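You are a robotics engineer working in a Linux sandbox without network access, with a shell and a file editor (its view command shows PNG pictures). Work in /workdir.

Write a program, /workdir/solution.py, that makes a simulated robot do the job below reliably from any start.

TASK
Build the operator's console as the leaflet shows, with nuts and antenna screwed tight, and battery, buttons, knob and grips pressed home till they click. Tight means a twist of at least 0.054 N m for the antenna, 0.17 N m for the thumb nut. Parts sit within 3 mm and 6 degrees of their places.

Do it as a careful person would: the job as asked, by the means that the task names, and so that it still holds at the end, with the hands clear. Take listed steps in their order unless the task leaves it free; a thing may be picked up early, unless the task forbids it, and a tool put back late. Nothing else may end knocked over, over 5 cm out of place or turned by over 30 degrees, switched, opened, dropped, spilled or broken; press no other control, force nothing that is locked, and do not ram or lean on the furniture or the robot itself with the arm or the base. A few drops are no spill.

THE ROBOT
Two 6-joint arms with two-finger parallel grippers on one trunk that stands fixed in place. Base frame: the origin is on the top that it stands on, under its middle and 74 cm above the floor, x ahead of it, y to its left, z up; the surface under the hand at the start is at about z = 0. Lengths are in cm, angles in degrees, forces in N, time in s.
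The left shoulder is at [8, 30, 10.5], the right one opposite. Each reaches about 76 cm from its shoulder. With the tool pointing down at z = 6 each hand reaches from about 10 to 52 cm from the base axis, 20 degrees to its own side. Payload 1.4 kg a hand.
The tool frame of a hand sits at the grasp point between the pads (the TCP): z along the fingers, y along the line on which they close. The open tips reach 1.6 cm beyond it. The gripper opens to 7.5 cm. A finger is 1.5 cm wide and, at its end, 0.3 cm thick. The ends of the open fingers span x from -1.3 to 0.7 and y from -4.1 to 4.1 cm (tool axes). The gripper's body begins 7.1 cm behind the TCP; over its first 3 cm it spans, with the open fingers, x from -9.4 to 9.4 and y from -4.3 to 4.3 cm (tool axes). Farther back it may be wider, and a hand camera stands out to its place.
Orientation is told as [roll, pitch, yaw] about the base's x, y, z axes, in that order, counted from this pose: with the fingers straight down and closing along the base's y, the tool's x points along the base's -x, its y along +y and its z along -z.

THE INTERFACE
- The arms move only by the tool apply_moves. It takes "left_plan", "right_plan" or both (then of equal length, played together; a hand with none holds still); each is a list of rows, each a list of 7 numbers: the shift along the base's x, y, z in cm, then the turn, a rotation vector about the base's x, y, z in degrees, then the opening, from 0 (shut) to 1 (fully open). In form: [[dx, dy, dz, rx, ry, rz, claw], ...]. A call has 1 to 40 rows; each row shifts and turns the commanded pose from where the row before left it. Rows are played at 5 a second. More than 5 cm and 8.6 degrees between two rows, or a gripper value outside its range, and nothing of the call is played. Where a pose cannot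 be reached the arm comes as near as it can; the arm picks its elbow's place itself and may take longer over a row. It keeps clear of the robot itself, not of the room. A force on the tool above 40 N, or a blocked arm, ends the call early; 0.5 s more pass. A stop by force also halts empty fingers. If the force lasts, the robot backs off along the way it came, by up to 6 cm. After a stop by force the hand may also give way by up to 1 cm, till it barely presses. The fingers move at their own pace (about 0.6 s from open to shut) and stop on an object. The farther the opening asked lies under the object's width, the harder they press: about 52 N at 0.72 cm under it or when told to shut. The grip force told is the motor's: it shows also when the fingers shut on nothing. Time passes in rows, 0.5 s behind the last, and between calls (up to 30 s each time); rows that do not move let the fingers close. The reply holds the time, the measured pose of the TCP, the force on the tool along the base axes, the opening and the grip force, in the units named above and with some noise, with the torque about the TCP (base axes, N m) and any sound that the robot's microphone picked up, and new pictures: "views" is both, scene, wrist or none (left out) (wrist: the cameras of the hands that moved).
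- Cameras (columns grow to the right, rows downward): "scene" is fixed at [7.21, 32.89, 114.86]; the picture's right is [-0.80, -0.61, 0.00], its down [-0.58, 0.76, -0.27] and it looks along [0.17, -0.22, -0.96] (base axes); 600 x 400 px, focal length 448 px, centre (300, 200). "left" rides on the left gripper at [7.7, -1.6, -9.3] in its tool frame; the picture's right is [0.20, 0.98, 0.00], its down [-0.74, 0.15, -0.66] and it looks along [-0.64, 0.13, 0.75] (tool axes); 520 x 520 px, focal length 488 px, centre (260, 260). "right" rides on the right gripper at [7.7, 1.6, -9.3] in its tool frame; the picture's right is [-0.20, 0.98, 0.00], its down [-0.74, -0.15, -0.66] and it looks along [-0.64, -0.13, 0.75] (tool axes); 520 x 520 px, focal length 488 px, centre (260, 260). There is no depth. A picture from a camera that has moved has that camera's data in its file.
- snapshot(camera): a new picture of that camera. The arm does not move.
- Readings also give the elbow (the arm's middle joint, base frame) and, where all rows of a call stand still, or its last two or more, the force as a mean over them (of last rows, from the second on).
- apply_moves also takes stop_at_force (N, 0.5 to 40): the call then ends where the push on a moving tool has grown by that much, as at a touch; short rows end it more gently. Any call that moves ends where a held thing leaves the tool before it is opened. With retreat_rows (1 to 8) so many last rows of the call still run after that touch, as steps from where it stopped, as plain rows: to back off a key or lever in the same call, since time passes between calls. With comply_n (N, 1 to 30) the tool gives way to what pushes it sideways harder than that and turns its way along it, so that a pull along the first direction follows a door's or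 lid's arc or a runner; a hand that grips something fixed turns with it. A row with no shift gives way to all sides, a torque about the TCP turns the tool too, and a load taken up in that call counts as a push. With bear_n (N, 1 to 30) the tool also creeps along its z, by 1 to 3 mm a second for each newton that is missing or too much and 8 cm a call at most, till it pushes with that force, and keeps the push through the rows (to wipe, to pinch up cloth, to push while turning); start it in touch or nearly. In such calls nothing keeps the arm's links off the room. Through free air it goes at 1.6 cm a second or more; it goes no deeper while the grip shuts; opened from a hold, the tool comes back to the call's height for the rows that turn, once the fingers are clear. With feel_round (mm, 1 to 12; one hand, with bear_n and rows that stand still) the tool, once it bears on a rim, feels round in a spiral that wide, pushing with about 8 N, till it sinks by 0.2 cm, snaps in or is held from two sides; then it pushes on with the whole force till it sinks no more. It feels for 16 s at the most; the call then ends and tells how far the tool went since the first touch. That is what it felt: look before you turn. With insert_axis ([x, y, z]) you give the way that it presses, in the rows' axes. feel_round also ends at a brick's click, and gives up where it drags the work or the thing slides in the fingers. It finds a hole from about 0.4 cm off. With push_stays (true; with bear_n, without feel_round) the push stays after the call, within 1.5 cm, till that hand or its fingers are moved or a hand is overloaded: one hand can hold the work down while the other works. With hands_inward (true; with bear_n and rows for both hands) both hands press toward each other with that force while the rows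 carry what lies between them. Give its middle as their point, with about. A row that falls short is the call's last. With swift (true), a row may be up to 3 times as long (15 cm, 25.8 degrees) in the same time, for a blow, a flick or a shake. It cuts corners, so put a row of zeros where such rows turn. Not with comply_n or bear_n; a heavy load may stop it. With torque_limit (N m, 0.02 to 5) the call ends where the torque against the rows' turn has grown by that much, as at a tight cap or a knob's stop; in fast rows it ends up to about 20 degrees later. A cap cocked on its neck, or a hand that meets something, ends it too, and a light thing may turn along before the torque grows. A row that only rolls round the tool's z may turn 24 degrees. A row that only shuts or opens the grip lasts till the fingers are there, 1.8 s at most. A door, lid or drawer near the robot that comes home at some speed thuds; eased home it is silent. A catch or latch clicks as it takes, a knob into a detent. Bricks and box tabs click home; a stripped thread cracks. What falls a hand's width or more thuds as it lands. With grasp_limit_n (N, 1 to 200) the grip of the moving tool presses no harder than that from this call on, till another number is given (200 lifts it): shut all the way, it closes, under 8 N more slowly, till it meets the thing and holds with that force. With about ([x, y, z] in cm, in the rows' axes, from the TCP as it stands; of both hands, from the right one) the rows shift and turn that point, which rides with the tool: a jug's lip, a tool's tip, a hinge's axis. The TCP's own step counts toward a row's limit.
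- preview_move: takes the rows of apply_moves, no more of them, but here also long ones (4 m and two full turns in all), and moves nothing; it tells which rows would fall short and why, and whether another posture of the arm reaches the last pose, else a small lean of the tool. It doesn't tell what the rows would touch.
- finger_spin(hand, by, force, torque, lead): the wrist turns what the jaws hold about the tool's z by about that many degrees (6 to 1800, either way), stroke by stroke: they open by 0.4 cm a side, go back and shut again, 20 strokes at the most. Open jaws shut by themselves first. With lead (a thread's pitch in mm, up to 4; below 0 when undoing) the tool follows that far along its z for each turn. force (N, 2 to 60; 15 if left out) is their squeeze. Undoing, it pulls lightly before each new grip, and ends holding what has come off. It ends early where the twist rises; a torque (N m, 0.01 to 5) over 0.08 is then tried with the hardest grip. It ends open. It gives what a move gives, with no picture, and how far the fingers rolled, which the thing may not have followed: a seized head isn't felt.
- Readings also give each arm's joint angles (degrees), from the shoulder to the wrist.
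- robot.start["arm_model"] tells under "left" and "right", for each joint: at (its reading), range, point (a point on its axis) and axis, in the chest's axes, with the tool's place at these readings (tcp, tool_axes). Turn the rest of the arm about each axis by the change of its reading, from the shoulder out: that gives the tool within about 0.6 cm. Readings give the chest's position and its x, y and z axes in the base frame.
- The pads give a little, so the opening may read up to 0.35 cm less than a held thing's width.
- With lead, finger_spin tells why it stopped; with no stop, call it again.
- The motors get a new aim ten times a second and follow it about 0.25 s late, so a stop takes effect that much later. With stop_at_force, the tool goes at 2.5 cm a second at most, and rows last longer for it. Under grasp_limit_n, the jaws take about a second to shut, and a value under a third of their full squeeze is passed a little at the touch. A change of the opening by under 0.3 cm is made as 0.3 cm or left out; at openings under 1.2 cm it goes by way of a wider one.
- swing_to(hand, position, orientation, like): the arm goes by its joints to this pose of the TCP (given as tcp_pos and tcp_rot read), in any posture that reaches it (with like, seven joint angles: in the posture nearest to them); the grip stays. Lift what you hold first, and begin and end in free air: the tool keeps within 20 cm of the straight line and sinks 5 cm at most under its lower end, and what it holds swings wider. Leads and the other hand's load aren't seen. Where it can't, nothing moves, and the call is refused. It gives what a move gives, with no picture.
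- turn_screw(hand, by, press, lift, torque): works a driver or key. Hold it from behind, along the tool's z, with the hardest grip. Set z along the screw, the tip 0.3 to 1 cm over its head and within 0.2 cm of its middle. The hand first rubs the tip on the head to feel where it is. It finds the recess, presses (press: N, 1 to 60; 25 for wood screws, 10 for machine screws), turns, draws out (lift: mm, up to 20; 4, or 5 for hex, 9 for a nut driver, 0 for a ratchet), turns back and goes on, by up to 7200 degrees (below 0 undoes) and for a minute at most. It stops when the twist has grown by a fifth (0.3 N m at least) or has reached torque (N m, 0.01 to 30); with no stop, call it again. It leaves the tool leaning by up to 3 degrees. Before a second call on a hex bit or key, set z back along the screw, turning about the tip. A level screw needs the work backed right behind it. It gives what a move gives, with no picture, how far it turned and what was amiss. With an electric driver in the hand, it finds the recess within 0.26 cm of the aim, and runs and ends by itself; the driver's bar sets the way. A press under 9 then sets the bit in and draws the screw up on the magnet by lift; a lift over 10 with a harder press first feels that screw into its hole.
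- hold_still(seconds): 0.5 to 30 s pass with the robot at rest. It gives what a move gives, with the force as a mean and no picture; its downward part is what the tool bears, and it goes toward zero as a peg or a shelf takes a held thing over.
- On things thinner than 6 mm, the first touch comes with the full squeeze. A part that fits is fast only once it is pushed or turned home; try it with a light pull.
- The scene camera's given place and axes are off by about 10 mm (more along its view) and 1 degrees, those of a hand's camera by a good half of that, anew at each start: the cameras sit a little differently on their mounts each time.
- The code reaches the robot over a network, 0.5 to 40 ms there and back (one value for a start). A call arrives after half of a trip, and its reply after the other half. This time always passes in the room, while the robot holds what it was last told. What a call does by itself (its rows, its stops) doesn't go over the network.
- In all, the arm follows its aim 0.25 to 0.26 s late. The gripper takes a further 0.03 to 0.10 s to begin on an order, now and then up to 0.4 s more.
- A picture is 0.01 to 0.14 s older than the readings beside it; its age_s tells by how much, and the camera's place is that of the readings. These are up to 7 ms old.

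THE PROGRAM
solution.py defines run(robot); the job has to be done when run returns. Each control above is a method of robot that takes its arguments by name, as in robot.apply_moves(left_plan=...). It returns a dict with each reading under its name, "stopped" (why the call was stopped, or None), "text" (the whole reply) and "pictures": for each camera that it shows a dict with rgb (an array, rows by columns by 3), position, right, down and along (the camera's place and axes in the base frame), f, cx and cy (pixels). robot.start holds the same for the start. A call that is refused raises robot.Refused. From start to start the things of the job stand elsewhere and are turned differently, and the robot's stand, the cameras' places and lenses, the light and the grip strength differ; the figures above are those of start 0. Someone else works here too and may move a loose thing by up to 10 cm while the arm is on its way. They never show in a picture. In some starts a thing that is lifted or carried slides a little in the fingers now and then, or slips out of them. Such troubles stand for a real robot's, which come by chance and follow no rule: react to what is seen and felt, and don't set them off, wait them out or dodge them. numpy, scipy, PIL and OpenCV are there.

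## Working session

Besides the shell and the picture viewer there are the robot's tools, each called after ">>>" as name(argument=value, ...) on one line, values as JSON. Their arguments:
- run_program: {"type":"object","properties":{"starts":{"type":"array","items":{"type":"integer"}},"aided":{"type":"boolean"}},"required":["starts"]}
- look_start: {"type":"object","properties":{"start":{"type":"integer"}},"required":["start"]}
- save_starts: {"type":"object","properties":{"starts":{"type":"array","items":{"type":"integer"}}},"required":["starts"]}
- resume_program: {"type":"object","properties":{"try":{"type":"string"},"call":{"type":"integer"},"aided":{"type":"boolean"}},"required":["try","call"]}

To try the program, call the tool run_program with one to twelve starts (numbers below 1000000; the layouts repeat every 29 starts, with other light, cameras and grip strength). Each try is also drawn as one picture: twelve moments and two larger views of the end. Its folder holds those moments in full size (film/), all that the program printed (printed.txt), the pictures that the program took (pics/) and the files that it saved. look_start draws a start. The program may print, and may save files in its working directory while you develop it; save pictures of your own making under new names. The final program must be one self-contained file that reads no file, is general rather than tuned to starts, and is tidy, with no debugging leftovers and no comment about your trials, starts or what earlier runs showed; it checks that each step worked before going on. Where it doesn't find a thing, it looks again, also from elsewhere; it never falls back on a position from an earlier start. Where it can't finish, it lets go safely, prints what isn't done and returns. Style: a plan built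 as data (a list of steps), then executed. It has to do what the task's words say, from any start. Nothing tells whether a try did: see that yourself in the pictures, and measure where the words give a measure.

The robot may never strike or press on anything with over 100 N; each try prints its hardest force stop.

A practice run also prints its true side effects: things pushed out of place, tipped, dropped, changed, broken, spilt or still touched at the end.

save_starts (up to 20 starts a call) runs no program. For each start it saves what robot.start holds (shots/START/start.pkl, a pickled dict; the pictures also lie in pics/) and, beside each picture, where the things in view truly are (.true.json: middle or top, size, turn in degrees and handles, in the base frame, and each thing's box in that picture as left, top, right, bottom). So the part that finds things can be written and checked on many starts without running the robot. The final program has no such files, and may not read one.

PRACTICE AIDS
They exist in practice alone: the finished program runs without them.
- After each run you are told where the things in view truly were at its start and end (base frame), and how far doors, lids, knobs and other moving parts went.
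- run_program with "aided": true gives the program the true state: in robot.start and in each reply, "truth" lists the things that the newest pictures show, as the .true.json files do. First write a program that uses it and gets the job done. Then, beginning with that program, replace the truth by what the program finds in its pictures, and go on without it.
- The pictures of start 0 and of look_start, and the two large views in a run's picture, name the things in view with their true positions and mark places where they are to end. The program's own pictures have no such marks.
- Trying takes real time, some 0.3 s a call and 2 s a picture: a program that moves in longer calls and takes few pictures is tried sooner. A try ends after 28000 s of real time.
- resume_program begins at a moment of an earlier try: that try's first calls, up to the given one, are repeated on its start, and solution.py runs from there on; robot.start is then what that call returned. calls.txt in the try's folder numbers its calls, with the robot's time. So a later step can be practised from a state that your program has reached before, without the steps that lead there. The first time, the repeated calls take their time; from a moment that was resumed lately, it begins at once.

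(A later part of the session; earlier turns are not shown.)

```bash
cd /workdir; cat src/a_geom.py src/b_parts.py
```

```text
from collections import namedtuple
from contextlib import suppress
from functools import cached_property

import cv2
import numpy as np
from scipy.spatial import ConvexHull
from scipy.spatial.transform import Rotation

cv2.setNumThreads(1)


# ----------------------------------------------------------------------------------------------
# Poses: 4 x 4 matrices, lengths in cm, angles in degrees
# ----------------------------------------------------------------------------------------------

DOWN = np.diag([-1.0, 1.0, -1.0])
UP = np.array([0.0, 0.0, 1.0])


def turn(vector):
    return Rotation.from_rotvec(np.radians(vector)).as_matrix()


def turn_of(matrix):
    return np.degrees(Rotation.from_matrix(matrix[:3, :3]).as_rotvec())


def pose(place=(0, 0, 0), axes=None, yaw=0.0):
    result = np.eye(4)
    result[:3, :3] = turn([0, 0, yaw]) if axes is None else axes
    result[:3, 3] = place
    return result


def nudge(step):
    """The pose that a small step (shift, then turn) stands for."""
    return pose(step[:3], turn(step[3:]))


def step_of(frame):
    return np.r_[frame[:3, 3], turn_of(frame)]


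def inv(frame):
    return pose(-frame[:3, :3].T @ frame[:3, 3], frame[:3, :3].T)


def carry(frame, points):
    return np.asarray(points, float) @ frame[:3, :3].T + frame[:3, 3]


def transfer(frame, about):
    """The matrix that turns a small step in the axes of about into the same motion in the axes of frame."""
    between = inv(frame) @ about
    axes = between[:3, :3]
    return np.block([[axes, np.radians(np.cross(between[:3, 3], axes.T)).T], [np.zeros((3, 3)), axes]])


def yaw_of(frame):
    return np.degrees(np.arctan2(frame[1, 0] - frame[0, 1], frame[0, 0] + frame[1, 1]))


def tilt_of(frame):
    return np.degrees(np.arccos(np.clip(frame[2, 2], -1, 1)))


def wrap(angle, period=360.0):
    return (angle + period / 2) % period - period / 2


def norm(vector):
    return float(np.linalg.norm(vector))


def unit(vectors):
    return vectors / (np.linalg.norm(vectors, axis=-1, keepdims=True) + 1e-12)


# ----------------------------------------------------------------------------------------------
# Shapes: unions of convex solids, each a stack of rings with a colour
# ----------------------------------------------------------------------------------------------

def stack(colour, outlines, heights, at=(0, 0)):
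    rings = [np.c_[np.add(outline, at), np.full(len(outline), z)] for outline, z in zip(outlines, heights)]
    return np.array(rings), colour


def circle(radius, sides=24):
    angles = (np.arange(sides) + 0.5) * 2 * np.pi / sides
    return np.c_[np.cos(angles), np.sin(angles)] * radius * (1 + 3.29 / sides ** 2)


def oblong(length, width, corner=0.0):
    signs = np.array([[1, 1], [-1, 1], [-1, -1], [1, -1]])
    centres = signs * [length / 2 - corner, width / 2 - corner]
    if not corner:
        return centres
    angles = np.radians(90 * np.arange(4)[:, None] + np.linspace(0, 90, 6))
    return (centres[:, None] + corner * np.stack([np.cos(angles), np.sin(angles)], -1)).reshape(-1, 2)


def block(colour, length, width, z0, z1, at=(0, 0), corner=0.0):
    return stack(colour, [oblong(length, width, corner)] * 2, [z0, z1], at)


def lathe(colour, *profile, at=(0, 0)):
    """A turned solid from (radius, height) pairs."""
    return stack(colour, [circle(radius) for radius, _ in profile], [z for _, z in profile], at)


def rod(colour, radius, z0, z1, at=(0, 0)):
    return lathe(colour, (radius, z0), (radius, z1), at=at)


def dome(radius, base, height, start=0):
    return [(radius * np.cos(angle), base + height * np.sin(angle)) for angle in np.radians(np.arange(start, 81, 16))]


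def moved(solids, frame):
    return [(carry(frame, rings), colour) for rings, colour in solids]


class Shape:
    """The corners, faces and edges of a list of solids."""

    def __init__(self, solids):
        self.solids = solids
        corners, planes, edges, self.spans = [], [], [], []
        for rings, _ in solids:
            points = rings.reshape(-1, 3)
            first, face = sum(map(len, corners)), sum(map(len, planes))
            hull = ConvexHull(points)
            faces, number = np.unique(hull.equations.round(5) + 0.0, axis=0, return_inverse=True)
            number = number.ravel()
            found = np.vstack([np.c_[np.delete(hull.simplices, k, 1), number, number[hull.neighbors[:, k]]]
                               for k in range(3)])
            found = found[found[:, 2] < found[:, 3]]
            if norm(rings[-1].mean(0) - rings[0].mean(0)) < 0.03:
                found = found[found[:, :2].min(1) >= rings.shape[1]]
            edges.append(found + [first, first, face, face])
            corners.append(points)
            planes.append(faces)
            self.spans.append((first, face, face + len(faces)))
        self.corners, self.edges, planes = np.vstack(corners), np.vstack(edges), np.vstack(planes)
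        self.normals, self.offsets = planes[:, :3], -planes[:, 3]
        self.sharp = (self.normals[self.edges[:, 2]] * self.normals[self.edges[:, 3]]).sum(1) < 0.8
        self.colours = np.array([colour for _, colour in solids], float)
        self.middle = (self.corners.min(0) + self.corners.max(0)) / 2
        self.size = norm(np.ptp(self.corners, axis=0))
# ----------------------------------------------------------------------------------------------
# The things on the table. The console's axes: x to the operator's right, y to the back, z up
# ----------------------------------------------------------------------------------------------

TABLE, SHADE, HOLE = (85, 112, 132), (44, 58, 70), (12, 12, 12)
BLACK, RUBBER, WHITE, PAPER = (29, 31, 32), (58, 63, 64), (150, 154, 152), (160, 163, 160)
GREY, LIP, BEIGE, STEEL, TIN = (102, 104, 102), (126, 128, 127), (133, 133, 122), (100, 118, 130), (118, 117, 110)
GREEN, YELLOW, BLUE, RED, ORANGE = (26, 82, 44), (152, 122, 20), (27, 62, 122), (128, 32, 29), (140, 65, 23)
BRASS, KNURL, RESIN, SCREEN, LIME = (114, 86, 19), (76, 76, 42), (17, 46, 26), (79, 93, 77), (115, 142, 12)

FLOOR, STANDOFF, POCKET, RIM, FACE, STEM, STUD, STICK = 0.7, 1.2, 1.5, 4.0, 4.4, 5.3, 5.4, 7.9
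STICKS = [(-8.0, -4.0), (8.0, -4.0)]
STUDS = [(-10.8, 0.6), (10.8, 0.6)]
PINS = [(4.2, 1.8), (-4.2, -1.5)]
KEYS = {"green": (GREEN, (-4.05, -4.3)), "yellow": (YELLOW, (-1.35, -4.3)),
        "blue": (BLUE, (1.35, -4.3)), "white": (WHITE, (4.05, -4.3))}
BATTERY, RADIO, DIAL, STOP = (-8.0, 4.2), (7.8, 4.4), (-2.8, 4.5), (2.6, 4.4)
PAINT = 0.004


def ring(colour, outer, inner, middle, z, at):
    return [rod(colour, outer, z, z + PAINT, at), rod(middle, inner, z, z + 2 * PAINT, at)]


def peg(colour, radius, z0, z1, at=(0, 0)):
    return lathe(colour, (radius, z0), (radius, z1 - 0.19), (radius - 0.09, z1), at=at)


def pocket(length, width, at):
    solids = []
    for side in range(4):
        span, breadth = (width, length) if side % 2 else (length, width)
        foot, top = (oblong(0.167, breadth + 0.11) + [span / 2 + gap, 0] for gap in (0.175, 0.27))
        wall = [stack(GREY, [foot, top], [FLOOR, POCKET]), stack(LIP, [top, top], [POCKET, POCKET + PAINT])]
        solids += moved(wall, pose([*at, 0], yaw=90 * side))
    return solids


def case_solids():
    outer, inner = oblong(25, 15, 0.8), oblong(24.2, 14.2)
    corners = (outer[2::6] + outer[3::6]) / 2
    solids = [block(GREY, 24.2, 14.2, 0, FLOOR)]
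    for side in range(4):
        after = (side + 1) % 4
        wall = [corners[side], *np.roll(outer, -6 * side, 0)[3:9], corners[after], inner[after], inner[side]]
        solids.append(stack(BEIGE, [wall, wall], [0, RIM]))
    for at in STICKS:
        solids += pocket(3.4, 3.4, at)
    solids += pocket(3.6, 2.8, RADIO) + pocket(4.4, 2.8, BATTERY)
    solids.append(block(RED, 0.87, 2.55, FLOOR, FLOOR + 0.04, (-9.59, 4.2)))
    solids += [rod(LIP, 0.38, FLOOR, STANDOFF, (x, y)) for x in (-4.2, 4.2) for y in (-5.4, 5.4)]
    solids += [rod(LIP, 0.47, FLOOR, STANDOFF, at) for at in PINS]
    for at in STUDS:
        solids += [rod(GREY, 0.63, FLOOR, RIM, at), rod(WHITE, 0.29, RIM, STUD, at)]
    return solids + moved([block(ORANGE, 20, 1.36, 0, PAINT, (0, 2.11))], pose([0, -7.5, 0], turn([90, 0, 0])))


def board_solids():
    solids = [block(RESIN, 10.4, 12.2, 0, 0.2), block(BLACK, 2.2, 1.95, 0.2, 1.4)]
    solids += [block(WHITE, 0.23, 2.0, 0.2, 2.0, (0.44 * fin - 1.1, 0)) for fin in range(6)]
    for at in PINS:
        solids += ring(BRASS, 0.54, 0.34, SHADE, 0.2, at)
    for at in [at for _, at in KEYS.values()] + [DIAL, STOP]:
        size = 1.97 if at == STOP else 1.36
        solids += [block(BLACK, size, size, 0.2, 2.16, at), peg(STEEL if at == DIAL else WHITE, 0.3, 2.16, 4.1, at)]
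    return solids


def panel_solids():
    solids = [block(BLACK, 25, 15, 0, 0.4, corner=0.8), block(BLACK, 5.55, 2.38, 0.4, 1.81),
              block(SCREEN, 4.83, 1.67, 1.81, 1.81 + PAINT), rod(SHADE, 0.62, 0.4, 0.4 + PAINT, RADIO)]
    for colour, at in KEYS.values():
        solids += ring(colour, 1.228, 0.955, BLACK, 0.4, at)
    solids += ring(WHITE, 1.56, 1.38, BLACK, 0.4, DIAL) + ring(YELLOW, 2.236, 0.836, BLACK, 0.4, STOP)
    solids += [rod(SHADE, 1.03, 0.4, 0.4 + PAINT, at) for at in STICKS]
    return solids + [rod(HOLE, 0.335, 0.4, 0.4 + PAINT, at) for at in STUDS]


def leaflet_solids():
    sheet = [block(PAPER, 42, 29.7, -0.3, 0, (0, 14.85)), block(BLACK, 11.2, 7.9, 0, PAINT, (12, 5.1))]
    return moved(sheet, pose([0, 0, 0.5], turn([58, 0, 0])))


class Kind:
    """A sort of thing: its looks, the turn after which it looks the same, and how it is gripped.

    level is the height at which the pads take it; widths are its sizes there along its y and x.
    bulk stands for it where the hand has to keep clear of it. squeeze is the grip force (N) that it bears,
    tight the twist (N m) to which it has to be screwed.
    """

    def __init__(self, name, solids, period=0, level=None, widths=(), count=1, bulk=None, squeeze=200, tight=0.0):
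        self.name, self.shape, self.period, self.count = name, Shape(solids), period, count
        self.level, self.widths, self.squeeze, self.tight = level, widths, squeeze, tight
        self.bulk = bulk or [solid for solid in solids if np.ptp(solid[0].reshape(-1, 3), axis=0).min() > 0.1]
        self.palette = np.unique(self.shape.colours, axis=0)


KINDS = {kind.name: kind for kind in [
    Kind("case", case_solids(), 360),
    Kind("leaflet", leaflet_solids(), 360,
         bulk=[block(PAPER, 43, 18 - y, 0, 3 + 1.75 * y, (0, 8.7 + y / 2)) for y in np.arange(0, 15, 1.5)]),
    Kind("ball in its dish", [lathe(LIME, *dome(3.3, 4.0, 3.3, -48))],
         bulk=[rod(BLACK, 7.4, 0, 2.7), rod(LIME, 3.7, 0, 7.7)]),
    Kind("face panel", panel_solids(), 360, 1.3, (2.38, 5.55)),
    Kind("circuit board", board_solids(), 360, 1.25, (2.0, 2.43)),
    Kind("joystick module", [block(BLACK, 3.4, 3.4, 0, 2.3), lathe(WHITE, (1.22, 2.3), (1.08, 2.85)),
                             peg(STEEL, 0.3, 2.85, 7.2)], 90, 1.85, (3.4, 3.4), count=2),
    Kind("radio module", [block(RESIN, 3.6, 2.8, 0, 0.42), block(STEEL, 3.59, 2.79, 0.42, 2.15),
                          block(TIN, 3.59, 2.79, 2.15, 2.15 + PAINT), rod(BRASS, 0.405, 2.15, 4.0),
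                          peg(BRASS, 0.32, 4.0, 4.6)], 180, 1.8, (2.8, 3.6)),
    Kind("battery", [block(BLUE, 4.4, 2.8, 0, 2.35), block(RED, 1.04, 2.8, 2.35, 2.35 + PAINT, (-1.68, 0))]
         + [block(WHITE, *bar, 2.35, 2.35 + 2 * PAINT, (-1.7, 0)) for bar in ((0.75, 0.26), (0.26, 0.75))],
         360, 1.85, (2.8, 4.4)),
    Kind("antenna", [rod(KNURL, 0.7, 0, 1.79), lathe(BLACK, (0.58, 1.79), (0.485, 5.9), (0.29, 6.2))],
         level=1.2, widths=(1.4,), tight=0.054),
    Kind("dust boot", [rod((44, 48, 51), 1.7, 0, 0.75), rod((55, 59, 62), 1.26, 0.75, 1.32),
                       rod((70, 74, 76), 0.8, 1.32, 1.85), rod(HOLE, 0.335, 1.85, 1.85 + PAINT)], 
         level=0.85, widths=(3.4,), count=2, squeeze=8),
    Kind("stop button", [rod((60, 14, 14), 0.9, 0, 0.95), lathe(RED, (1.6, 0.95), *dome(1.6, 1.66, 0.45))],
         level=1.2, widths=(3.2,)),
    Kind("ball grip", [rod(ORANGE, 0.6, 0, 0.7), lathe(ORANGE, *dome(1.325, 1.4, 1.35, -48))],
         level=1.4, widths=(2.7,), count=2),
    Kind("dial knob", [lathe(STEEL, (1.1, 0), (1.015, 1.75)), rod(WHITE, 1.015, 1.75, 1.75 + PAINT)],
         level=1.1, widths=(2.2,)),
    Kind("thumb nut", [rod(KNURL, 0.62, 0, 0.4), rod(KNURL, 1.08, 0.4, 1.5), *ring(BRASS, 1.08, 0.313, HOLE, 1.5, (0, 0))],
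         level=1.05, widths=(2.2,), count=2, tight=0.17),
    *[Kind(name + " button", [lathe(colour, (0.9, 0), (0.84, 1.39))], level=1.0, widths=(1.8,))
      for name, (colour, _) in KEYS.items()]]}

# One finger in the tool's frame, ring by ring from the tip, when the gripper is shut.
FINGER = np.array([[[0.63, 0.0, 1.6], [-0.41, 0.0, 1.55], [-0.16, 0.15, 1.55], [0.695, 0.27, 1.61]],
                   [[0.724, 0.0, 0.1], [-1.59, 0.0, 0.26], [-1.34, 0.15, 0.26], [0.7, 0.75, -1.08]],
                   [[0.647, 0.126, -2.0], [-2.61, 0.07, -0.85], [-2.36, 0.22, -0.85], [0.728, 1.1, -2.0]],
                   [[0.847, 0.385, -5.9], [-5.13, 0.24, -3.64], [-4.88, 0.39, -3.64], [0.69, 2.42, -5.09]],
                   [[0.7, 0.6, -7.5], [-9.4, 0.4, -5.0], [-9.2, 1.0, -5.0], [0.18, 2.44, -7.5]]])
PAD = np.array([0.0, 0.0, 1.0])
WIDEST = 7.5


def fingers(opening):
    return Shape([(((FINGER + [0, opening / 2, 0]) * [1, side, 1])[first:first + 2], BLACK)
                  for side in (1, -1) for first in range(4)])
```

```bash
cd /workdir; cat src/c_vision.py src/d_arm.py
```

```text
# ----------------------------------------------------------------------------------------------
# Vision: the edges that a shape should show are matched to those of a picture
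# ----------------------------------------------------------------------------------------------

def hue(colours):
    """Two measures of tint and one of brightness."""
    colours = np.asarray(colours, np.float32)
    logs = np.log(colours + 0.3 * colours.mean(-1, keepdims=True) + 6)
    return np.stack([logs[..., 0] - logs[..., 1], logs[..., 2] - logs[..., 1], logs.mean(-1)], -1)


def likeness(seen, expected):
    seen, expected = hue(seen), hue(expected)
    tint = 0.085 + 0.24 * np.linalg.norm(expected[..., :2], axis=-1)
    gaps = seen - expected
    return np.exp(-0.5 * ((gaps[..., :2] ** 2).sum(-1) / tint ** 2 + (gaps[..., 2] / 0.6) ** 2))


class Picture:
    """A hand camera's picture, balanced on the table's colour. The rows that show the gripper's body are cut off."""

    def __init__(self, data, gain):
        self.smooth = cv2.GaussianBlur(np.asarray(data["rgb"], np.float32)[:-44], (0, 0), 0.7)
        pixels = self.smooth[::4, ::4].reshape(-1, 3)
        tints = hue(pixels * gain)
        for tolerance in (0.125, 0.06):
            table = (np.linalg.norm(tints[:, :2] - hue(TABLE)[:2], axis=1) < tolerance) & (tints[:, 2] > 4.35)
            if table.mean() > 0.06:
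                gain = (TABLE / np.median(pixels[table], axis=0)).astype(np.float32)
                tints = hue(pixels * gain)
        self.gain = gain
        self.smooth *= gain
        self.focal = float(data["f"])
        self.centre = np.array([data["cx"], data["cy"]], float) - 0.5
        self.size = np.array(self.smooth.shape[1::-1])
        self.up = -UP
        self.hand = []

    def project(self, points):
        return self.centre + self.focal * points[..., :2] / np.maximum(points[..., 2:], 0.5)

    def rays(self, pixels):
        pixels = np.asarray(pixels, float)
        return np.concatenate([(pixels - self.centre) / self.focal, np.ones(pixels.shape[:-1] + (1,))], -1)

    def inside(self, pixels, border=4):
        return ((pixels > border) & (pixels < self.size - 1 - border)).all(-1)

    def sample(self, pixels):
        grid = np.ascontiguousarray(pixels, np.float32)
        return cv2.remap(self.smooth, grid, None, cv2.INTER_LINEAR, borderMode=cv2.BORDER_REPLICATE)

    @cached_property
    def bare(self):
        """Where the picture shows the table, lit or in shadow."""
        tints = hue(cv2.GaussianBlur(self.smooth, (0, 0), 1.2)) - hue(TABLE)
        return (np.linalg.norm(tints[..., :2], axis=-1) < 0.095) & (np.abs(tints[..., 2] + 0.2) < 0.8)

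    @cached_property
    def slopes(self):
        half = cv2.pyrDown(self.smooth)
        both = np.dstack([cv2.Sobel(half, cv2.CV_32F, *order, scale=1 / 8) for order in ((1, 0), (0, 1))])
        return np.pad(both / (np.linalg.norm(both, axis=2, keepdims=True) + 4), ((64, 64), (64, 64), (0, 0)))

    def frames(self, shape, frame):
        """The corners of the box in which a shape appears, or None where it is out of view."""
        points = carry(frame, shape.corners)
        flat = self.project(points[points[:, 2] > 2])
        if len(flat) and (flat.max(0) > 0).all() and (flat.min(0) < self.size).all():
            return flat.min(0), flat.max(0)
        return None

    def cover(self, bodies):
        mask = np.zeros(self.size[::-1], np.uint8)
        for shape, frame in bodies:
            for rings, _ in shape.solids:
                flat = np.clip(self.project(carry(frame, rings.reshape(-1, 3))), -5000, 5000)
                cv2.fillConvexPoly(mask, cv2.convexHull(flat.round().astype(np.int32)), 1)
        return mask

    def cast(self, bodies, pixels):
        """Depth, colour, shading and body number of what (shape, pose) pairs would show at the pixels."""
        depth, owner = np.full(len(pixels), np.inf), np.full(len(pixels), -1)
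        colour, shade = np.tile(np.array(TABLE, float), (len(pixels), 1)), np.full((len(pixels), 1), 0.8)
        rays = self.rays(pixels)
        for number, (shape, frame) in enumerate(bodies):
            flat = self.project(carry(frame, shape.corners))
            starts = [span[0] for span in shape.spans]
            low, high = np.minimum.reduceat(flat, starts), np.maximum.reduceat(flat, starts)
            near = ((pixels[:, 0] >= low[:, :1]) & (pixels[:, 0] <= high[:, :1])
                    & (pixels[:, 1] >= low[:, 1:]) & (pixels[:, 1] <= high[:, 1:]))
            normals = shape.normals @ frame[:3, :3].T
            offsets = shape.offsets + normals @ frame[:3, 3]
            light = 0.72 + 0.28 * normals @ self.up
            for solid in np.flatnonzero(near.any(1)):
                _, first, last = shape.spans[solid]
                chosen = np.flatnonzero(near[solid])
                slope = rays[chosen] @ normals[first:last].T
                reach = offsets[first:last] / np.where(slope == 0, 1e-12, slope)
                entries = np.where(slope < 0, reach, 0.0)
                face, entry = entries.argmax(1), entries.max(1)
                hit = (entry < np.where(slope >= 0, reach, np.inf).min(1)) & (entry < depth[chosen]) & (entry > 0)
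                chosen = chosen[hit]
                depth[chosen], owner[chosen] = entry[hit], number
                colour[chosen], shade[chosen, 0] = shape.colours[solid], light[first + face[hit]]
        return depth, colour, shade, owner


class Edges:
    """Points on the visible edges of a shape, each with the change of colour to expect across it."""

    def __init__(self, picture, shape, frame, others=(), most=700):
        facing = shape.normals @ inv(frame)[:3, 3] > shape.offsets
        one, two = facing[shape.edges[:, 2]], facing[shape.edges[:, 3]]
        ends = shape.edges[(one ^ two) | (shape.sharp & one), :2]
        corners = carry(frame, shape.corners)
        ends = ends[(corners[ends, 2] > 2).all(1)]
        flat = picture.project(corners)
        along = flat[ends[:, 1]] - flat[ends[:, 0]]
        lengths = np.linalg.norm(along, axis=1)
        total = np.r_[0, np.cumsum(lengths)]
        marks = np.arange(1.0, total[-1], np.clip(total[-1] / (3 * most), 2.0, 8.0))
        which = np.searchsorted(total, marks) - 1
        share = ((marks - total[which]) / lengths[which])[:, None]
        ends, across = ends[which], unit(along[which]) @ [[0, 1], [-1, 0]]
        points = corners[ends[:, 0]] * (1 - share) + corners[ends[:, 1]] * share
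        pixels = picture.project(points)
        keep = np.flatnonzero(picture.inside(pixels))
        probes = pixels[keep] + across[keep] * np.array([0, 0.8, -0.8])[:, None, None]
        depth, colour, shade, _ = picture.cast([(shape, frame), *others, *picture.hand], probes.reshape(-1, 2))
        depth, (_, one, two) = depth.reshape(3, -1), (colour * shade).reshape(3, -1, 3)
        sides = np.array([one - two, 0.6 * one - two, one - 0.6 * two, 0.33 * one - two, one - 0.33 * two]).transpose(1, 0, 2)
        strength = np.linalg.norm(one - two, axis=1)
        painted = np.linalg.norm(np.subtract(*colour.reshape(3, -1, 3)[1:]), axis=1) > 0
        sides[~painted] = sides[~painted, :1]
        good = np.flatnonzero((depth[0] > points[keep, 2] - 0.08) & (strength > 14)
                              & (depth[1:].min(0) > points[keep, 2] - 0.6))
        good = good[::len(good) // most + 1]
        keep = keep[good]
        self.picture, self.ends, self.share, self.across = picture, ends[keep], share[keep], across[keep]
        self.local, self.pixels = carry(inv(frame), points[keep]), pixels[keep]
        self.contrasts, self.strength, self.trust = unit(sides[good]), strength[good], 0.3 + 0.7 * painted[good]

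    def __len__(self):
        return len(self.pixels)

    def scan(self, reach):
        """Finds the picture's edges of the expected colour change within reach pixels of each point."""
        steps = np.arange(-reach - 1.5, reach + 1.6, 0.5)
        line = self.pixels[:, None] + steps[:, None] * self.across[:, None]
        side = (self.across @ [[0, 1], [-1, 0]])[:, None]
        profile = (self.picture.sample(line + side) + self.picture.sample(line - side)) / 2
        slope = profile[:, 2:] - profile[:, :-2]
        response = (slope @ self.contrasts.swapaxes(1, 2) * [1, 0.8, 0.8, 0.7, 0.7]).max(-1).clip(0)
        response = response ** 3 / ((slope ** 2).sum(-1) + 1e-6)
        left, middle, right = response[:, :-2], response[:, 1:-1], response[:, 2:]
        peak = (middle > left) & (middle >= right) & (middle > 1.5)
        self.offsets = steps[2:-2] + np.where(peak, (left - right) / (4 * (left + right - 2 * middle) - 1e-9), 0)
        self.merit = peak * middle ** 2 / (middle ** 2 + (2.5 + 0.04 * self.strength[:, None]) ** 2)

    def shift(self, frame):
        """How far each point lies across its edge at this pose, and how that changes with a small step."""
        points = carry(frame, self.local)
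        moved_by = ((self.picture.project(points) - self.pixels) * self.across).sum(1)
        pull = np.c_[self.across, -(self.across * points[:, :2]).sum(1) / points[:, 2]]
        pull = (pull * self.picture.focal / points[:, 2:]) @ frame[:3, :3]
        return moved_by, np.c_[pull, np.radians(np.cross(self.local, pull))]

    def match(self, moved_by, spread):
        """The likeliest distance from each point to its edge, and the weight that it deserves."""
        gaps = self.offsets - moved_by[:, None]
        odds = self.merit * np.exp(-0.5 * np.minimum((gaps / spread) ** 2, 60))
        total = odds.sum(1)
        return (odds * gaps).sum(1) / (total + 1e-9), total / (total + 0.3)


class Sight:
    """How much of a shape should be in view, and whether its colours or those of the table are there."""

    def __init__(self, picture, shape, frame, others=()):
        self.share = self.area = self.likeness = self.bare = self.alone = 0.0
        box = picture.frames(shape, frame)
        if box is None:
            return
        low, high = np.maximum(box[0] - 5, -300), np.minimum(box[1] + 5, picture.size + 300)
        grid = low + (high - low) * (np.indices((26, 26)).reshape(2, -1).T + 0.5) / 26
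        depth, colour, shade, owner = picture.cast([(shape, frame)], grid)
        free = picture.inside(grid, 1) & (picture.cast([*others, *picture.hand], grid)[0] >= depth)
        shown, beside = free & (owner == 0), free & (owner < 0)
        if shown.any():
            bare = picture.bare[tuple(np.clip(grid, 0, picture.size - 1).astype(int).T[::-1])]
            self.share, self.area = shown.sum() / (owner == 0).sum(), shown.mean() * np.prod(high - low)
            self.likeness = float(likeness(picture.sample(grid[None, shown])[0], (colour * shade)[shown]).mean())
            self.bare, self.alone = bare[shown].mean(), bare[beside].sum() / max(beside.sum(), 1)


def fit(picture, shape, guess, doubt, others=(), start=None, reach=8):
    """Refines a pose in the camera's frame; doubt is the covariance of the guess, in the shape's axes.

    Returns the pose, the share of the expected edges that were found, and the information gained.
    """
    frame, prior = guess if start is None else start, np.linalg.inv(doubt)
    score, gained = 0.0, np.zeros((6, 6))
    for spreads in (np.geomspace(reach / 1.8, 1.2, 10), [1.3, 1.0, 0.8, 0.8, 0.7, 0.7]):
        edges = Edges(picture, shape, frame, others)
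        if len(edges) < 12:
            return frame, 0.0, np.zeros((6, 6))
        edges.scan(np.ceil(2 * spreads[0]))
        for spread in spreads:
            moved_by, slopes = edges.shift(frame)
            gaps, weights = edges.match(moved_by, spread)
            weighted = slopes.T * weights * edges.trust / (spread ** 2 * (1.5 + len(edges) / 100))
            gained = weighted @ slopes
            step = np.linalg.solve(gained + prior, weighted @ gaps - prior @ step_of(inv(guess) @ frame))
            frame = frame @ nudge(step)
        found = weights * np.exp(-0.5 * (gaps / 0.9) ** 2)
        score = 1.35 * np.average(found, weights=np.minimum(edges.strength, 80) * edges.trust)
    return frame, score, gained


def slide(picture, shape, frame, reach, deep=0.0, others=()):
    """Shifts a pose by up to reach pixels across the line of sight and deep cm along it, to where it matches best."""
    edges = Edges(picture, shape, frame, others, most=160)
    if len(edges) < 12:
        return frame, 0.0
    span, middle = int(min(reach / 2 + 1, 63)), carry(frame, edges.local.mean(0))
    wanted = (edges.across[:, :, None] * edges.contrasts[:, :1]).reshape(-1, 6)
    wanted = (wanted * np.sqrt(edges.trust[:, None])).astype(np.float32)
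    count = int(deep / norm(middle) * norm(edges.pixels.std(0)) / 3 + 0.5)
    results = []
    for depth in np.arange(-count, count + 1) * deep / (count + 0.5):
        trial = pose(unit(middle) * depth) @ frame
        pixels = np.clip(picture.project(carry(trial, edges.local)), 0, picture.size - 1)
        votes = np.zeros((2 * span + 1, 2 * span + 1), np.float32)
        for (column, row), change in zip(np.round(pixels / 2).astype(int) + 64, wanted):
            window = picture.slopes[row - span:row + span + 1, column - span:column + span + 1]
            votes += np.maximum(window @ change, 0) ** 2
        row, column = np.unravel_index(votes.argmax(), votes.shape)
        target = picture.rays(picture.project(middle) + 2.0 * np.array([column - span, row - span]))
        swing = np.degrees(np.cross(unit(middle), unit(target)))
        results.append((pose(axes=turn(swing)) @ trial, votes.max() / (edges.trust.sum() + 10)))
    return max(results, key=lambda result: result[1])
# ----------------------------------------------------------------------------------------------
# Arms: kinematics, and joint commands that allow for friction
# ----------------------------------------------------------------------------------------------

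JOINTS = [0, 1, 3, 4, 5, 6]
STIFFNESS = np.radians([80.0, 80.0, 80.0, 10.0, 10.0, 10.0])
MASSES = np.triu(np.tile([1.4, 1.0, 0.45, 0.4, 0.7], (6, 1)), -1)
SAG = np.array([0.0, 0.04, 0.0, 0.5, 0.7, 0.0])
PLAY = np.array([0.15, 0.03, 0.0, 0.06, 0.1, 0.17])
MOUNTS = {"left": nudge(np.array([7.73, -1.63, -9.33, -34.32, -27.97, 74.70])),
          "right": nudge(np.array([7.73, 1.63, -9.33, -29.48, -36.25, 96.82]))}


class Chain:
    """The joints of one arm. All methods take one posture or an array of them."""

    def __init__(self, model, chest):
        self.rest, self.range = np.array(model["at"])[JOINTS], np.array(model["range"])[JOINTS]
        self.pivots, self.axes = np.array(model["point"])[JOINTS] + chest, unit(np.array(model["axis"])[JOINTS])
        self.tool = pose(np.add(model["tcp"], chest), turn(turn_of(np.array(model["tool_axes"]).T)))
        self.twists = np.zeros((6, 4, 4))
        self.twists[:, :3, :3] = np.cross(np.eye(3), self.axes[:, None])
        self.twists[:, :3, 3] = np.cross(self.pivots, self.axes)

    def links(self, q):
        """The tool's pose, and a point on and the direction of each joint's axis."""
        angles = np.radians(q - self.rest)[..., None, None]
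        frames = np.eye(4) + np.sin(angles) * self.twists + (1 - np.cos(angles)) * (self.twists @ self.twists)
        for joint in range(1, 6):
            frames[..., joint, :, :] = frames[..., joint - 1, :, :] @ frames[..., joint, :, :]
        pivots = (frames[..., :3, :3] @ self.pivots[:, :, None])[..., 0] + frames[..., :3, 3]
        return frames[..., 5, :, :] @ self.tool, pivots, (frames[..., :3, :3] @ self.axes[:, :, None])[..., 0]

    def place(self, q):
        return self.links(q)[0]

    def solve(self, goal, q, rounds=25):
        """The posture nearest to q that puts the tool at the goal, and by how much it misses."""
        q = np.broadcast_to(q, goal.shape[:-2] + (6,)).copy()
        for _ in range(rounds):
            tool, pivots, axes = self.links(q)
            rest = goal[..., :3, :3] @ tool[..., :3, :3].swapaxes(-1, -2)
            twist = (rest - rest.swapaxes(-1, -2))[..., [2, 0, 1], [1, 2, 0]]
            twist = unit(twist) * np.arctan2(np.linalg.norm(twist, axis=-1), np.einsum("...ii", rest) - 1)[..., None]
            error = np.concatenate([goal[..., :3, 3] - tool[..., :3, 3], 20 * twist], -1)
            if np.abs(error).max() < 1e-4:
                break
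            slopes = np.concatenate([np.cross(axes, tool[..., None, :3, 3] - pivots), 20 * axes], -1)
            step = np.linalg.solve(slopes @ slopes.swapaxes(-1, -2) + 0.3 * np.eye(6), slopes @ error[..., None])
            step = np.degrees(step[..., 0])
            q += step * np.minimum(1, 25 / (np.abs(step).max(-1, keepdims=True) + 1e-9))
        return q, np.abs(error).max(-1)

    def margin(self, q):
        return np.minimum(q - self.range[:, 0], self.range[:, 1] - q).min(-1)

    def motions(self, q, point):
        """How a degree of each joint shifts a point of the tool and turns the tool."""
        tool, pivots, axes = self.links(q)
        return np.c_[np.radians(np.cross(axes, carry(tool, point) - pivots)), axes]

    def torques(self, q, point, force):
        """What a force (N) at a point means for each joint (N m)."""
        _, pivots, axes = self.links(q)
        return (axes * np.cross(point - pivots, force)).sum(-1) / 100

    def weight(self, q):
        """The torques with which the arm's own weight loads its joints."""
        tool, pivots, axes = self.links(q)
        hand = tool[..., None, :3, :] @ [1.0, 0.0, -10.0, 1.0]
        centres = np.concatenate([(pivots[..., 1:3, :] + pivots[..., 2:4, :]) / 2, pivots[..., 4:, :], hand], -2)
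        moments = MASSES @ centres - MASSES.sum(1)[:, None] * pivots
        return (axes * np.cross(moments, -0.0981 * UP)).sum(-1)

    def drag(self, q):
        """How far each joint trails its command."""
        return np.array([0.42, 0.35, 0.4, 0.75, 0.8, 0.9]) + [0, 0.11, 0.12, 0, 0, 0] * np.abs(self.weight(q))
```

```bash
cd /workdir; cat src/e_world.py
```

```text
# ----------------------------------------------------------------------------------------------
# The world: one Kalman filter holds the errors of both arms and the places of all things
# ----------------------------------------------------------------------------------------------

OFFSETS, SLACK, MOUNT, STAND = (np.arange(6) + 6 * part for part in range(4))
ARM_DOUBT = np.r_[[2, 2, 2, 2.5, 2.5, 3], [0.08, 0.04, 0.05, 0.08, 0.08, 0.1],
                  [0.45, 0.45, 0.8, 0.5, 0.5, 0.5], [0.25, 0.25, 0.5, 0.5, 0.8, 0.1]]
FLAT = [0, 1, 5]


class Thing:
    """Its place is x, y and yaw on the table or, once fitted, in the case; rest is its pose on that place."""

    def __init__(self, kind, slots):
        self.kind, self.slots = kind, slots
        self.rest, self.parent, self.step, self.known = np.eye(4), None, None, False
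        self.failures = []


class World:
    def __init__(self):
        kinds = [kind for kind in KINDS.values() for _ in range(kind.count)]
        first = 2 * len(ARM_DOUBT)
        self.things = [Thing(kind, first + 3 * number + np.arange(3)) for number, kind in enumerate(kinds)]
        self.case, self.hints = self.things[0], []
        self.cov = np.diag(np.r_[ARM_DOUBT, ARM_DOUBT, np.ones(3 * len(kinds))] ** 2)
        self.state = np.zeros(len(self.cov))

    def forget(self, slots, values, spreads):
        self.cov[slots, :] = self.cov[:, slots] = 0
        self.state[slots], self.cov[slots, slots] = values, np.square(spreads)

    def loosen(self, slots, spreads):
        self.cov[slots, slots] += np.square(spreads)

    def put(self, thing, place, spreads=(3, 3, 20), rest=None, parent=None):
        thing.rest, thing.parent, thing.known = np.eye(4) if rest is None else rest, parent, True
        thing.failures = []
        self.forget(thing.slots, place, spreads)

    def lose(self, thing, near):
        """A thing is not where it was thought to be; the search for it will begin near that place."""
        thing.known, thing.parent, thing.step = False, None, None
        self.hints.append((2.0, thing.kind.name, near))

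    def ground(self, thing):
        x, y, yaw = self.state[thing.slots]
        return (self.ground(thing.parent) if thing.parent else np.eye(4)) @ pose([x, y, 0], yaw=yaw)

    def frame(self, thing):
        return self.ground(thing) @ thing.rest

    def loose(self, name):
        return [thing for thing in self.things if thing.kind.name == name and thing.known and not thing.parent]

    def slopes(self, arm, frame, thing=None):
        """How the pose of a frame, as the arm's camera sees it, changes with each entry of the state."""
        slopes = np.zeros((6, len(self.state)))
        _, pivots, axes = arm.chain.links(arm.true(arm.link))
        local = inv(frame) @ arm.stand()
        axes = axes @ local[:3, :3].T
        joints = np.c_[np.radians(np.cross(carry(local, pivots), axes)), axes].T
        slopes[:, arm.slots] = -np.c_[joints, joints, transfer(frame, arm.camera()), transfer(frame, arm.stand())]
        while thing:
            about = self.ground(thing) @ pose(yaw=-self.state[thing.slots[2]])
            slopes[:, thing.slots] = transfer(frame, about)[:, FLAT]
            thing = thing.parent
        return slopes

    def learn(self, slopes, doubt, step, gained):
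        """Takes in a fit that began with this doubt and moved its pose by step."""
        link = self.cov @ slopes.T
        self.state += link @ np.linalg.solve(doubt, step)
        self.cov -= link @ np.linalg.solve(np.eye(6) + gained @ doubt, gained) @ link.T
        self.cov = (self.cov + self.cov.T) / 2


def model_doubt(shape, frame):
    """What a fit cannot tell, because a shape is never quite the thing: mostly its distance and its tilt."""
    ray = carry(inv(frame), [0, 0, 0]) - shape.middle
    doubt = np.diag(np.r_[[0.012] * 3, [0.06 + 1.5 / shape.size] * 3] ** 2)
    doubt[:3, :3] += np.outer(ray, ray) * (0.002 + 0.025 / shape.size) ** 2
    return doubt


class Match:
    """A shape fitted to a picture, from a guess with the given doubt."""

    def __init__(self, picture, shape, guess, doubt, others, start=None):
        self.doubt = doubt + model_doubt(shape, guess)
        ray = carry(guess, shape.middle) @ guess[:3, :3]
        blur = picture.focal / max(norm(ray), 8) * np.sqrt(np.linalg.eigvalsh(doubt[:3, :3])[-1])
        deep = 3 * np.sqrt(unit(ray) @ doubt[:3, :3] @ unit(ray))
        if start is not None:
            start = slide(picture, shape, start, 10, deep, others)[0]
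        elif blur > 2.5:
            start = slide(picture, shape, guess, 3 * blur, deep, others)[0]
        self.frame, self.edges, self.gained = fit(picture, shape, guess, self.doubt, others, start)
        self.step = step_of(inv(guess) @ self.frame)
        self.surprise = float(self.step @ np.linalg.solve(self.doubt, self.step))
        self.sight = Sight(picture, shape, self.frame, others)
        self.merit = self.edges * self.sight.likeness * np.exp(-self.surprise / 60)
        self.good = self.edges > 0.5 and self.sight.likeness > 0.15 and self.surprise < 30

    def convinces(self, kind):
        """Whether the fit is good enough for a thing that was not expected there."""
        if not self.good or self.merit < 0.38 or self.sight.likeness < 0.4:
            return False
        if kind.shape.size > 10:
            return self.sight.area > (10000 if kind.period else 3000)
        return self.edges > 0.58 and self.sight.share > 0.7 and self.sight.alone > 0.4


class Look:
    """Brings the world up to date with one picture of a hand's camera."""

    def __init__(self, world, arm, data):
        self.world, self.arm, self.seen, self.holding = world, arm, {}, False
        self.picture = picture = Picture(data, arm.gain)
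        arm.gain, picture.up = picture.gain, arm.camera()[2, :3]
        world.forget(arm.slots[SLACK], 0, ARM_DOUBT[SLACK])
        world.loosen(arm.slots[OFFSETS], [0.02] * 6)
        world.loosen(world.case.slots, [0.02, 0.02, 0.05])
        hand = fingers(arm.opening)
        if not arm.mounted:
            self.find_fingers(hand)
        picture.hand = [(hand, inv(arm.mount()))]
        if arm.held:
            self.holding = self.follow_held()
            picture.hand.append((arm.held.kind.shape, arm.hold))

    def body(self, thing):
        return thing.kind.shape, inv(self.arm.camera()) @ self.world.frame(thing)

    def around(self, shape, frame, things):
        """Those of the things that overlap a shape in the picture."""
        box = self.picture.frames(shape, frame)
        bodies = [self.body(thing) for thing in things if thing.known and box]
        boxes = [self.picture.frames(*body) for body in bodies]
        return [body for body, other in zip(bodies, boxes)
                if other and (other[0] < box[1] + 10).all() and (other[1] > box[0] - 10).all()]

    def find_fingers(self, hand):
        """Where the fingers appear tells how the camera sits on the hand."""
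        slopes = np.zeros((6, len(self.world.state)))
        slopes[:, self.arm.slots[MOUNT]] = -transfer(np.eye(4), self.arm.mount())
        match = Match(self.picture, hand, inv(self.arm.mount()), slopes @ self.world.cov @ slopes.T, [])
        note("fingers", self.arm.name, match.edges, match.surprise, match.step)  #dbg
        if match.edges > 0.62 and match.surprise < 30:
            self.world.learn(slopes, match.doubt, match.step, match.gained)
            self.arm.mounted = True

    def follow_held(self):
        """Checks that the part is still in the fingers, and takes note where it has slid in them."""
        arm = self.arm
        shape = arm.held.kind.shape
        others = self.around(shape, arm.hold, self.world.things)
        about = transfer(arm.grip(), pose(PAD))
        match = None
        for scale in (1, 4):
            doubt = about @ np.diag((scale * np.array([0.03, 0.02, 0.08, 0.3, 2.0, 0.3])) ** 2) @ about.T
            wider = Match(self.picture, shape, arm.hold, doubt, others)
            note("  held", scale, "edges", wider.edges, "like", wider.sight.likeness, "surprise", wider.surprise, wider.step)  #dbg
            if not match or (wider.edges > match.edges + 0.12 and wider.surprise < 30):
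                match = wider
            if match.edges > 0.75:
                break
        corners = [self.picture.project(carry(frame, shape.corners)) for frame in (arm.hold, match.frame)]
        drift = np.linalg.norm(corners[0] - corners[1], axis=1)[self.picture.inside(corners[0])].mean()
        if match.edges > 0.5 and drift > 1.2:
            note("SLID", shape.size, drift, match.step)  #dbg
            arm.hold = match.frame
        return match.edges > 0.2 and arm.opening > 0.5

    def track(self, thing, shift=0.0, start=None):
        """Fits a known thing where it should be, or within shift of that; forgets it where it has gone."""
        world = self.world
        shape, frame = self.body(thing)
        others = self.around(shape, frame, [other for other in world.things if other is not thing])
        sight = Sight(self.picture, shape, frame, others)
        least = 0 if thing.parent and shape.size > 8 else 0.3 if shift else 0.5
        if sight.area < 200 or (sight.share < least and sight.area < 5000) or norm(frame[:3, 3]) > 65:
            return False
        slopes = world.slopes(self.arm, world.frame(thing), thing)
        spreads = np.array([shift, shift, min(10, 60 / shape.size) * shift])
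        leeway = slopes[:, thing.slots] * spreads
        match = Match(self.picture, shape, frame, slopes @ world.cov @ slopes.T + leeway @ leeway.T, others, start)
        note("  track", thing.kind.name, shift, "edges", match.edges, "like", match.sight.likeness, "surprise", match.surprise, "share", sight.share, "bare", sight.bare, match.step[:3], match.good)  #dbg
        if match.good:
            world.loosen(thing.slots, spreads)
            world.learn(slopes, match.doubt, match.step, match.gained)
            self.seen[thing] = match
        elif not shift and not thing.parent:
            return self.track(thing, 0.7)
        elif sight.bare > 0.6 and not thing.parent and thing is not world.case:
            thing.known = False
        return match.good

    def gauge(self, thing):
        """Fits a part that may not be down on its seat."""
        shape, frame = self.body(thing)
        slopes = self.world.slopes(self.arm, self.world.frame(thing), thing)
        doubt = slopes @ self.world.cov @ slopes.T + np.diag(np.square([0, 0, 0.3, 2, 2, 0]))
        others = self.around(shape, frame, [other for other in self.world.things if other is not thing])
        match = Match(self.picture, shape, frame, doubt, others)
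        note("GAUGE", thing.kind.name, "edges", match.edges, "like", match.sight.likeness, "surprise", match.surprise, "share", match.sight.share, match.step)  #dbg
        return match

    def track_all(self):
        for thing in self.world.things:
            if thing.known and self.picture.frames(*self.body(thing)):
                self.track(thing)

    def on_table(self, pixels, height):
        camera = self.arm.camera()
        rays = self.picture.rays(pixels) @ camera[:3, :3].T
        return camera[:3, 3] + rays * (height - camera[2, 3]) / np.minimum(rays[..., 2:], -0.05)

    def height_doubt(self):
        slopes = self.world.slopes(self.arm, pose(self.on_table(self.picture.centre, 0)))[2]
        return np.sqrt(slopes @ self.world.cov @ slopes)

    def place_of(self, frame, rest):
        """The place on the table that a pose in the camera's frame stands for."""
        ground = frame @ inv(rest)
        return [*self.on_table(self.picture.project(ground[:3, 3]), 0)[:2], yaw_of(self.arm.camera() @ ground)]

    def blobs(self):
        """The patches that are neither table nor anything seen, largest first, each with its outline."""
        picture = self.picture
        taken = picture.cover([*picture.hand, *(self.body(thing) for thing in self.seen)])
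        taken = cv2.dilate(taken, np.ones((9, 9), np.uint8)) > 0
        mask = cv2.morphologyEx((~picture.bare & ~taken).astype(np.uint8), cv2.MORPH_OPEN, np.ones((3, 3), np.uint8))
        free = cv2.erode((~taken).astype(np.uint8), np.ones((5, 5), np.uint8), borderValue=0) > 0
        count, labels, stats, _ = cv2.connectedComponentsWithStats(mask)
        for number in sorted(range(1, count), key=lambda number: -stats[number, 4]):
            if stats[number, 4] > 120:
                blob = (labels == number).astype(np.uint8)
                outline = max(cv2.findContours(blob, cv2.RETR_EXTERNAL, cv2.CHAIN_APPROX_NONE)[0], key=len)[:, 0]
                yield np.argwhere(blob)[:, ::-1], outline, free[outline[:, 1], outline[:, 0]]

    def guesses(self, kind, pixels, outline, free):
        """The poses, in the camera's frame, in which a thing of this kind could have made the patch."""
        shape, whole, deep = kind.shape, free.mean() > 0.9, 2.5 * self.height_doubt()
        chords = np.roll(self.on_table(outline, 1), -8, 0) - self.on_table(outline, 1)
        square = np.degrees(np.angle(((chords[:, 0] + 1j * chords[:, 1]) ** 4)[free & np.roll(free, -8)].sum())) / 4
        for rest in [np.eye(4)]:
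            middle = carry(rest, shape.middle)
            spot = self.on_table(pixels.mean(0), 0.7 * middle[2])
            yaws = square + np.arange(0, kind.period or 1, 90)
            for yaw in np.r_[yaws - 22, yaws, yaws + 22] if kind.period and shape.size < 16 else yaws:
                frame = inv(self.arm.camera()) @ pose([*spot[:2], 0], yaw=yaw) @ pose([*-middle[:2], 0]) @ rest
                area = Sight(self.picture, shape, frame).area
                if (0.3 if whole else 0.2) * area < len(pixels) < 2.2 * area:
                    reach = shape.size * (0.18 if whole else 0.32) * self.picture.focal / norm(frame[:3, 3])
                    yield *slide(self.picture, shape, frame, reach, deep), rest

    def identify(self, kind, pixels, outline, free):
        """The best fits of a kind to a patch, or to what the patch has of its colours, each with its rest."""
        every = len(pixels) // 1500 + 1
        colours = self.picture.smooth[pixels[::every, 1], pixels[::every, 0]]
        similar = np.repeat(likeness(colours[:, None], 0.85 * kind.palette).max(1) > 0.4, every)[:len(pixels)]
        pixels = pixels if similar.mean() > 0.55 else pixels[similar]
        if len(pixels) < 120:
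            return
        for frame, _, rest in sorted(self.guesses(kind, pixels, outline, free), key=lambda guess: -guess[1])[:3]:
            x, y, yaw = self.place_of(frame, rest)
            ground = pose([x, y, 0], yaw=yaw)
            slopes = self.world.slopes(self.arm, ground @ rest)
            leeway = transfer(ground @ rest, ground)[:, FLAT] * [0.5, 0.5, min(12, 80 / kind.shape.size)]
            doubt = slopes @ self.world.cov @ slopes.T + leeway @ leeway.T
            frame = inv(self.arm.camera()) @ ground @ rest
            yield Match(self.picture, kind.shape, frame, doubt, self.around(kind.shape, frame, self.seen), frame), rest

    def discover(self):
        """Finds out what the patches are that nothing accounts for."""
        tried = set()
        while blob := next((blob for blob in self.blobs() if len(blob[0]) not in tried), None):
            tried.add(len(blob[0]))
            if norm(self.on_table(blob[0].mean(0), 0) - self.arm.camera()[:3, 3]) < 60:
                self.explain(blob)

    def explain(self, blob):
        world, found = self.world, []
        for kind in KINDS.values():
            missing = [thing for thing in world.things if thing.kind is kind and thing not in self.seen
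                       and not thing.parent and thing is not self.arm.held]
            if missing:
                found += [(match, rest, missing) for match, rest in self.identify(kind, *blob)]
        note(" blob", len(blob[0]), self.on_table(blob[0].mean(0), 0)[:2], [(e[2][0].kind.name, f'{e[0].merit:.2f} {e[0].edges:.2f} {e[0].sight.share:.2f}') for e in sorted(found, key=lambda e: -e[0].merit)[:3]])  #dbg
        match, rest, missing = max(found, key=lambda entry: entry[0].merit, default=(None, None, None))
        if not match:
            return
        kind, place = missing[0].kind, self.place_of(match.frame, rest)
        rival = max((entry[0].merit for entry in found if entry[2][0].kind is not kind), default=0)
        askew = kind.name == "leaflet" and abs(wrap(place[2] + 90)) > 30
        if match.convinces(kind) and match.merit > 1.25 * rival and not askew:
            thing = min(missing, key=lambda one: norm(world.state[one.slots[:2]] - place[:2]) if one.known else 3)
            note(" FOUND", thing.kind.name, np.array(place), thing.known and world.state[thing.slots])  #dbg
            world.put(thing, place, (10, 10, 60), rest)
            self.track(thing, start=match.frame)
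        elif match.merit > 0.15:
            world.hints.append((match.merit, kind.name, place))
```

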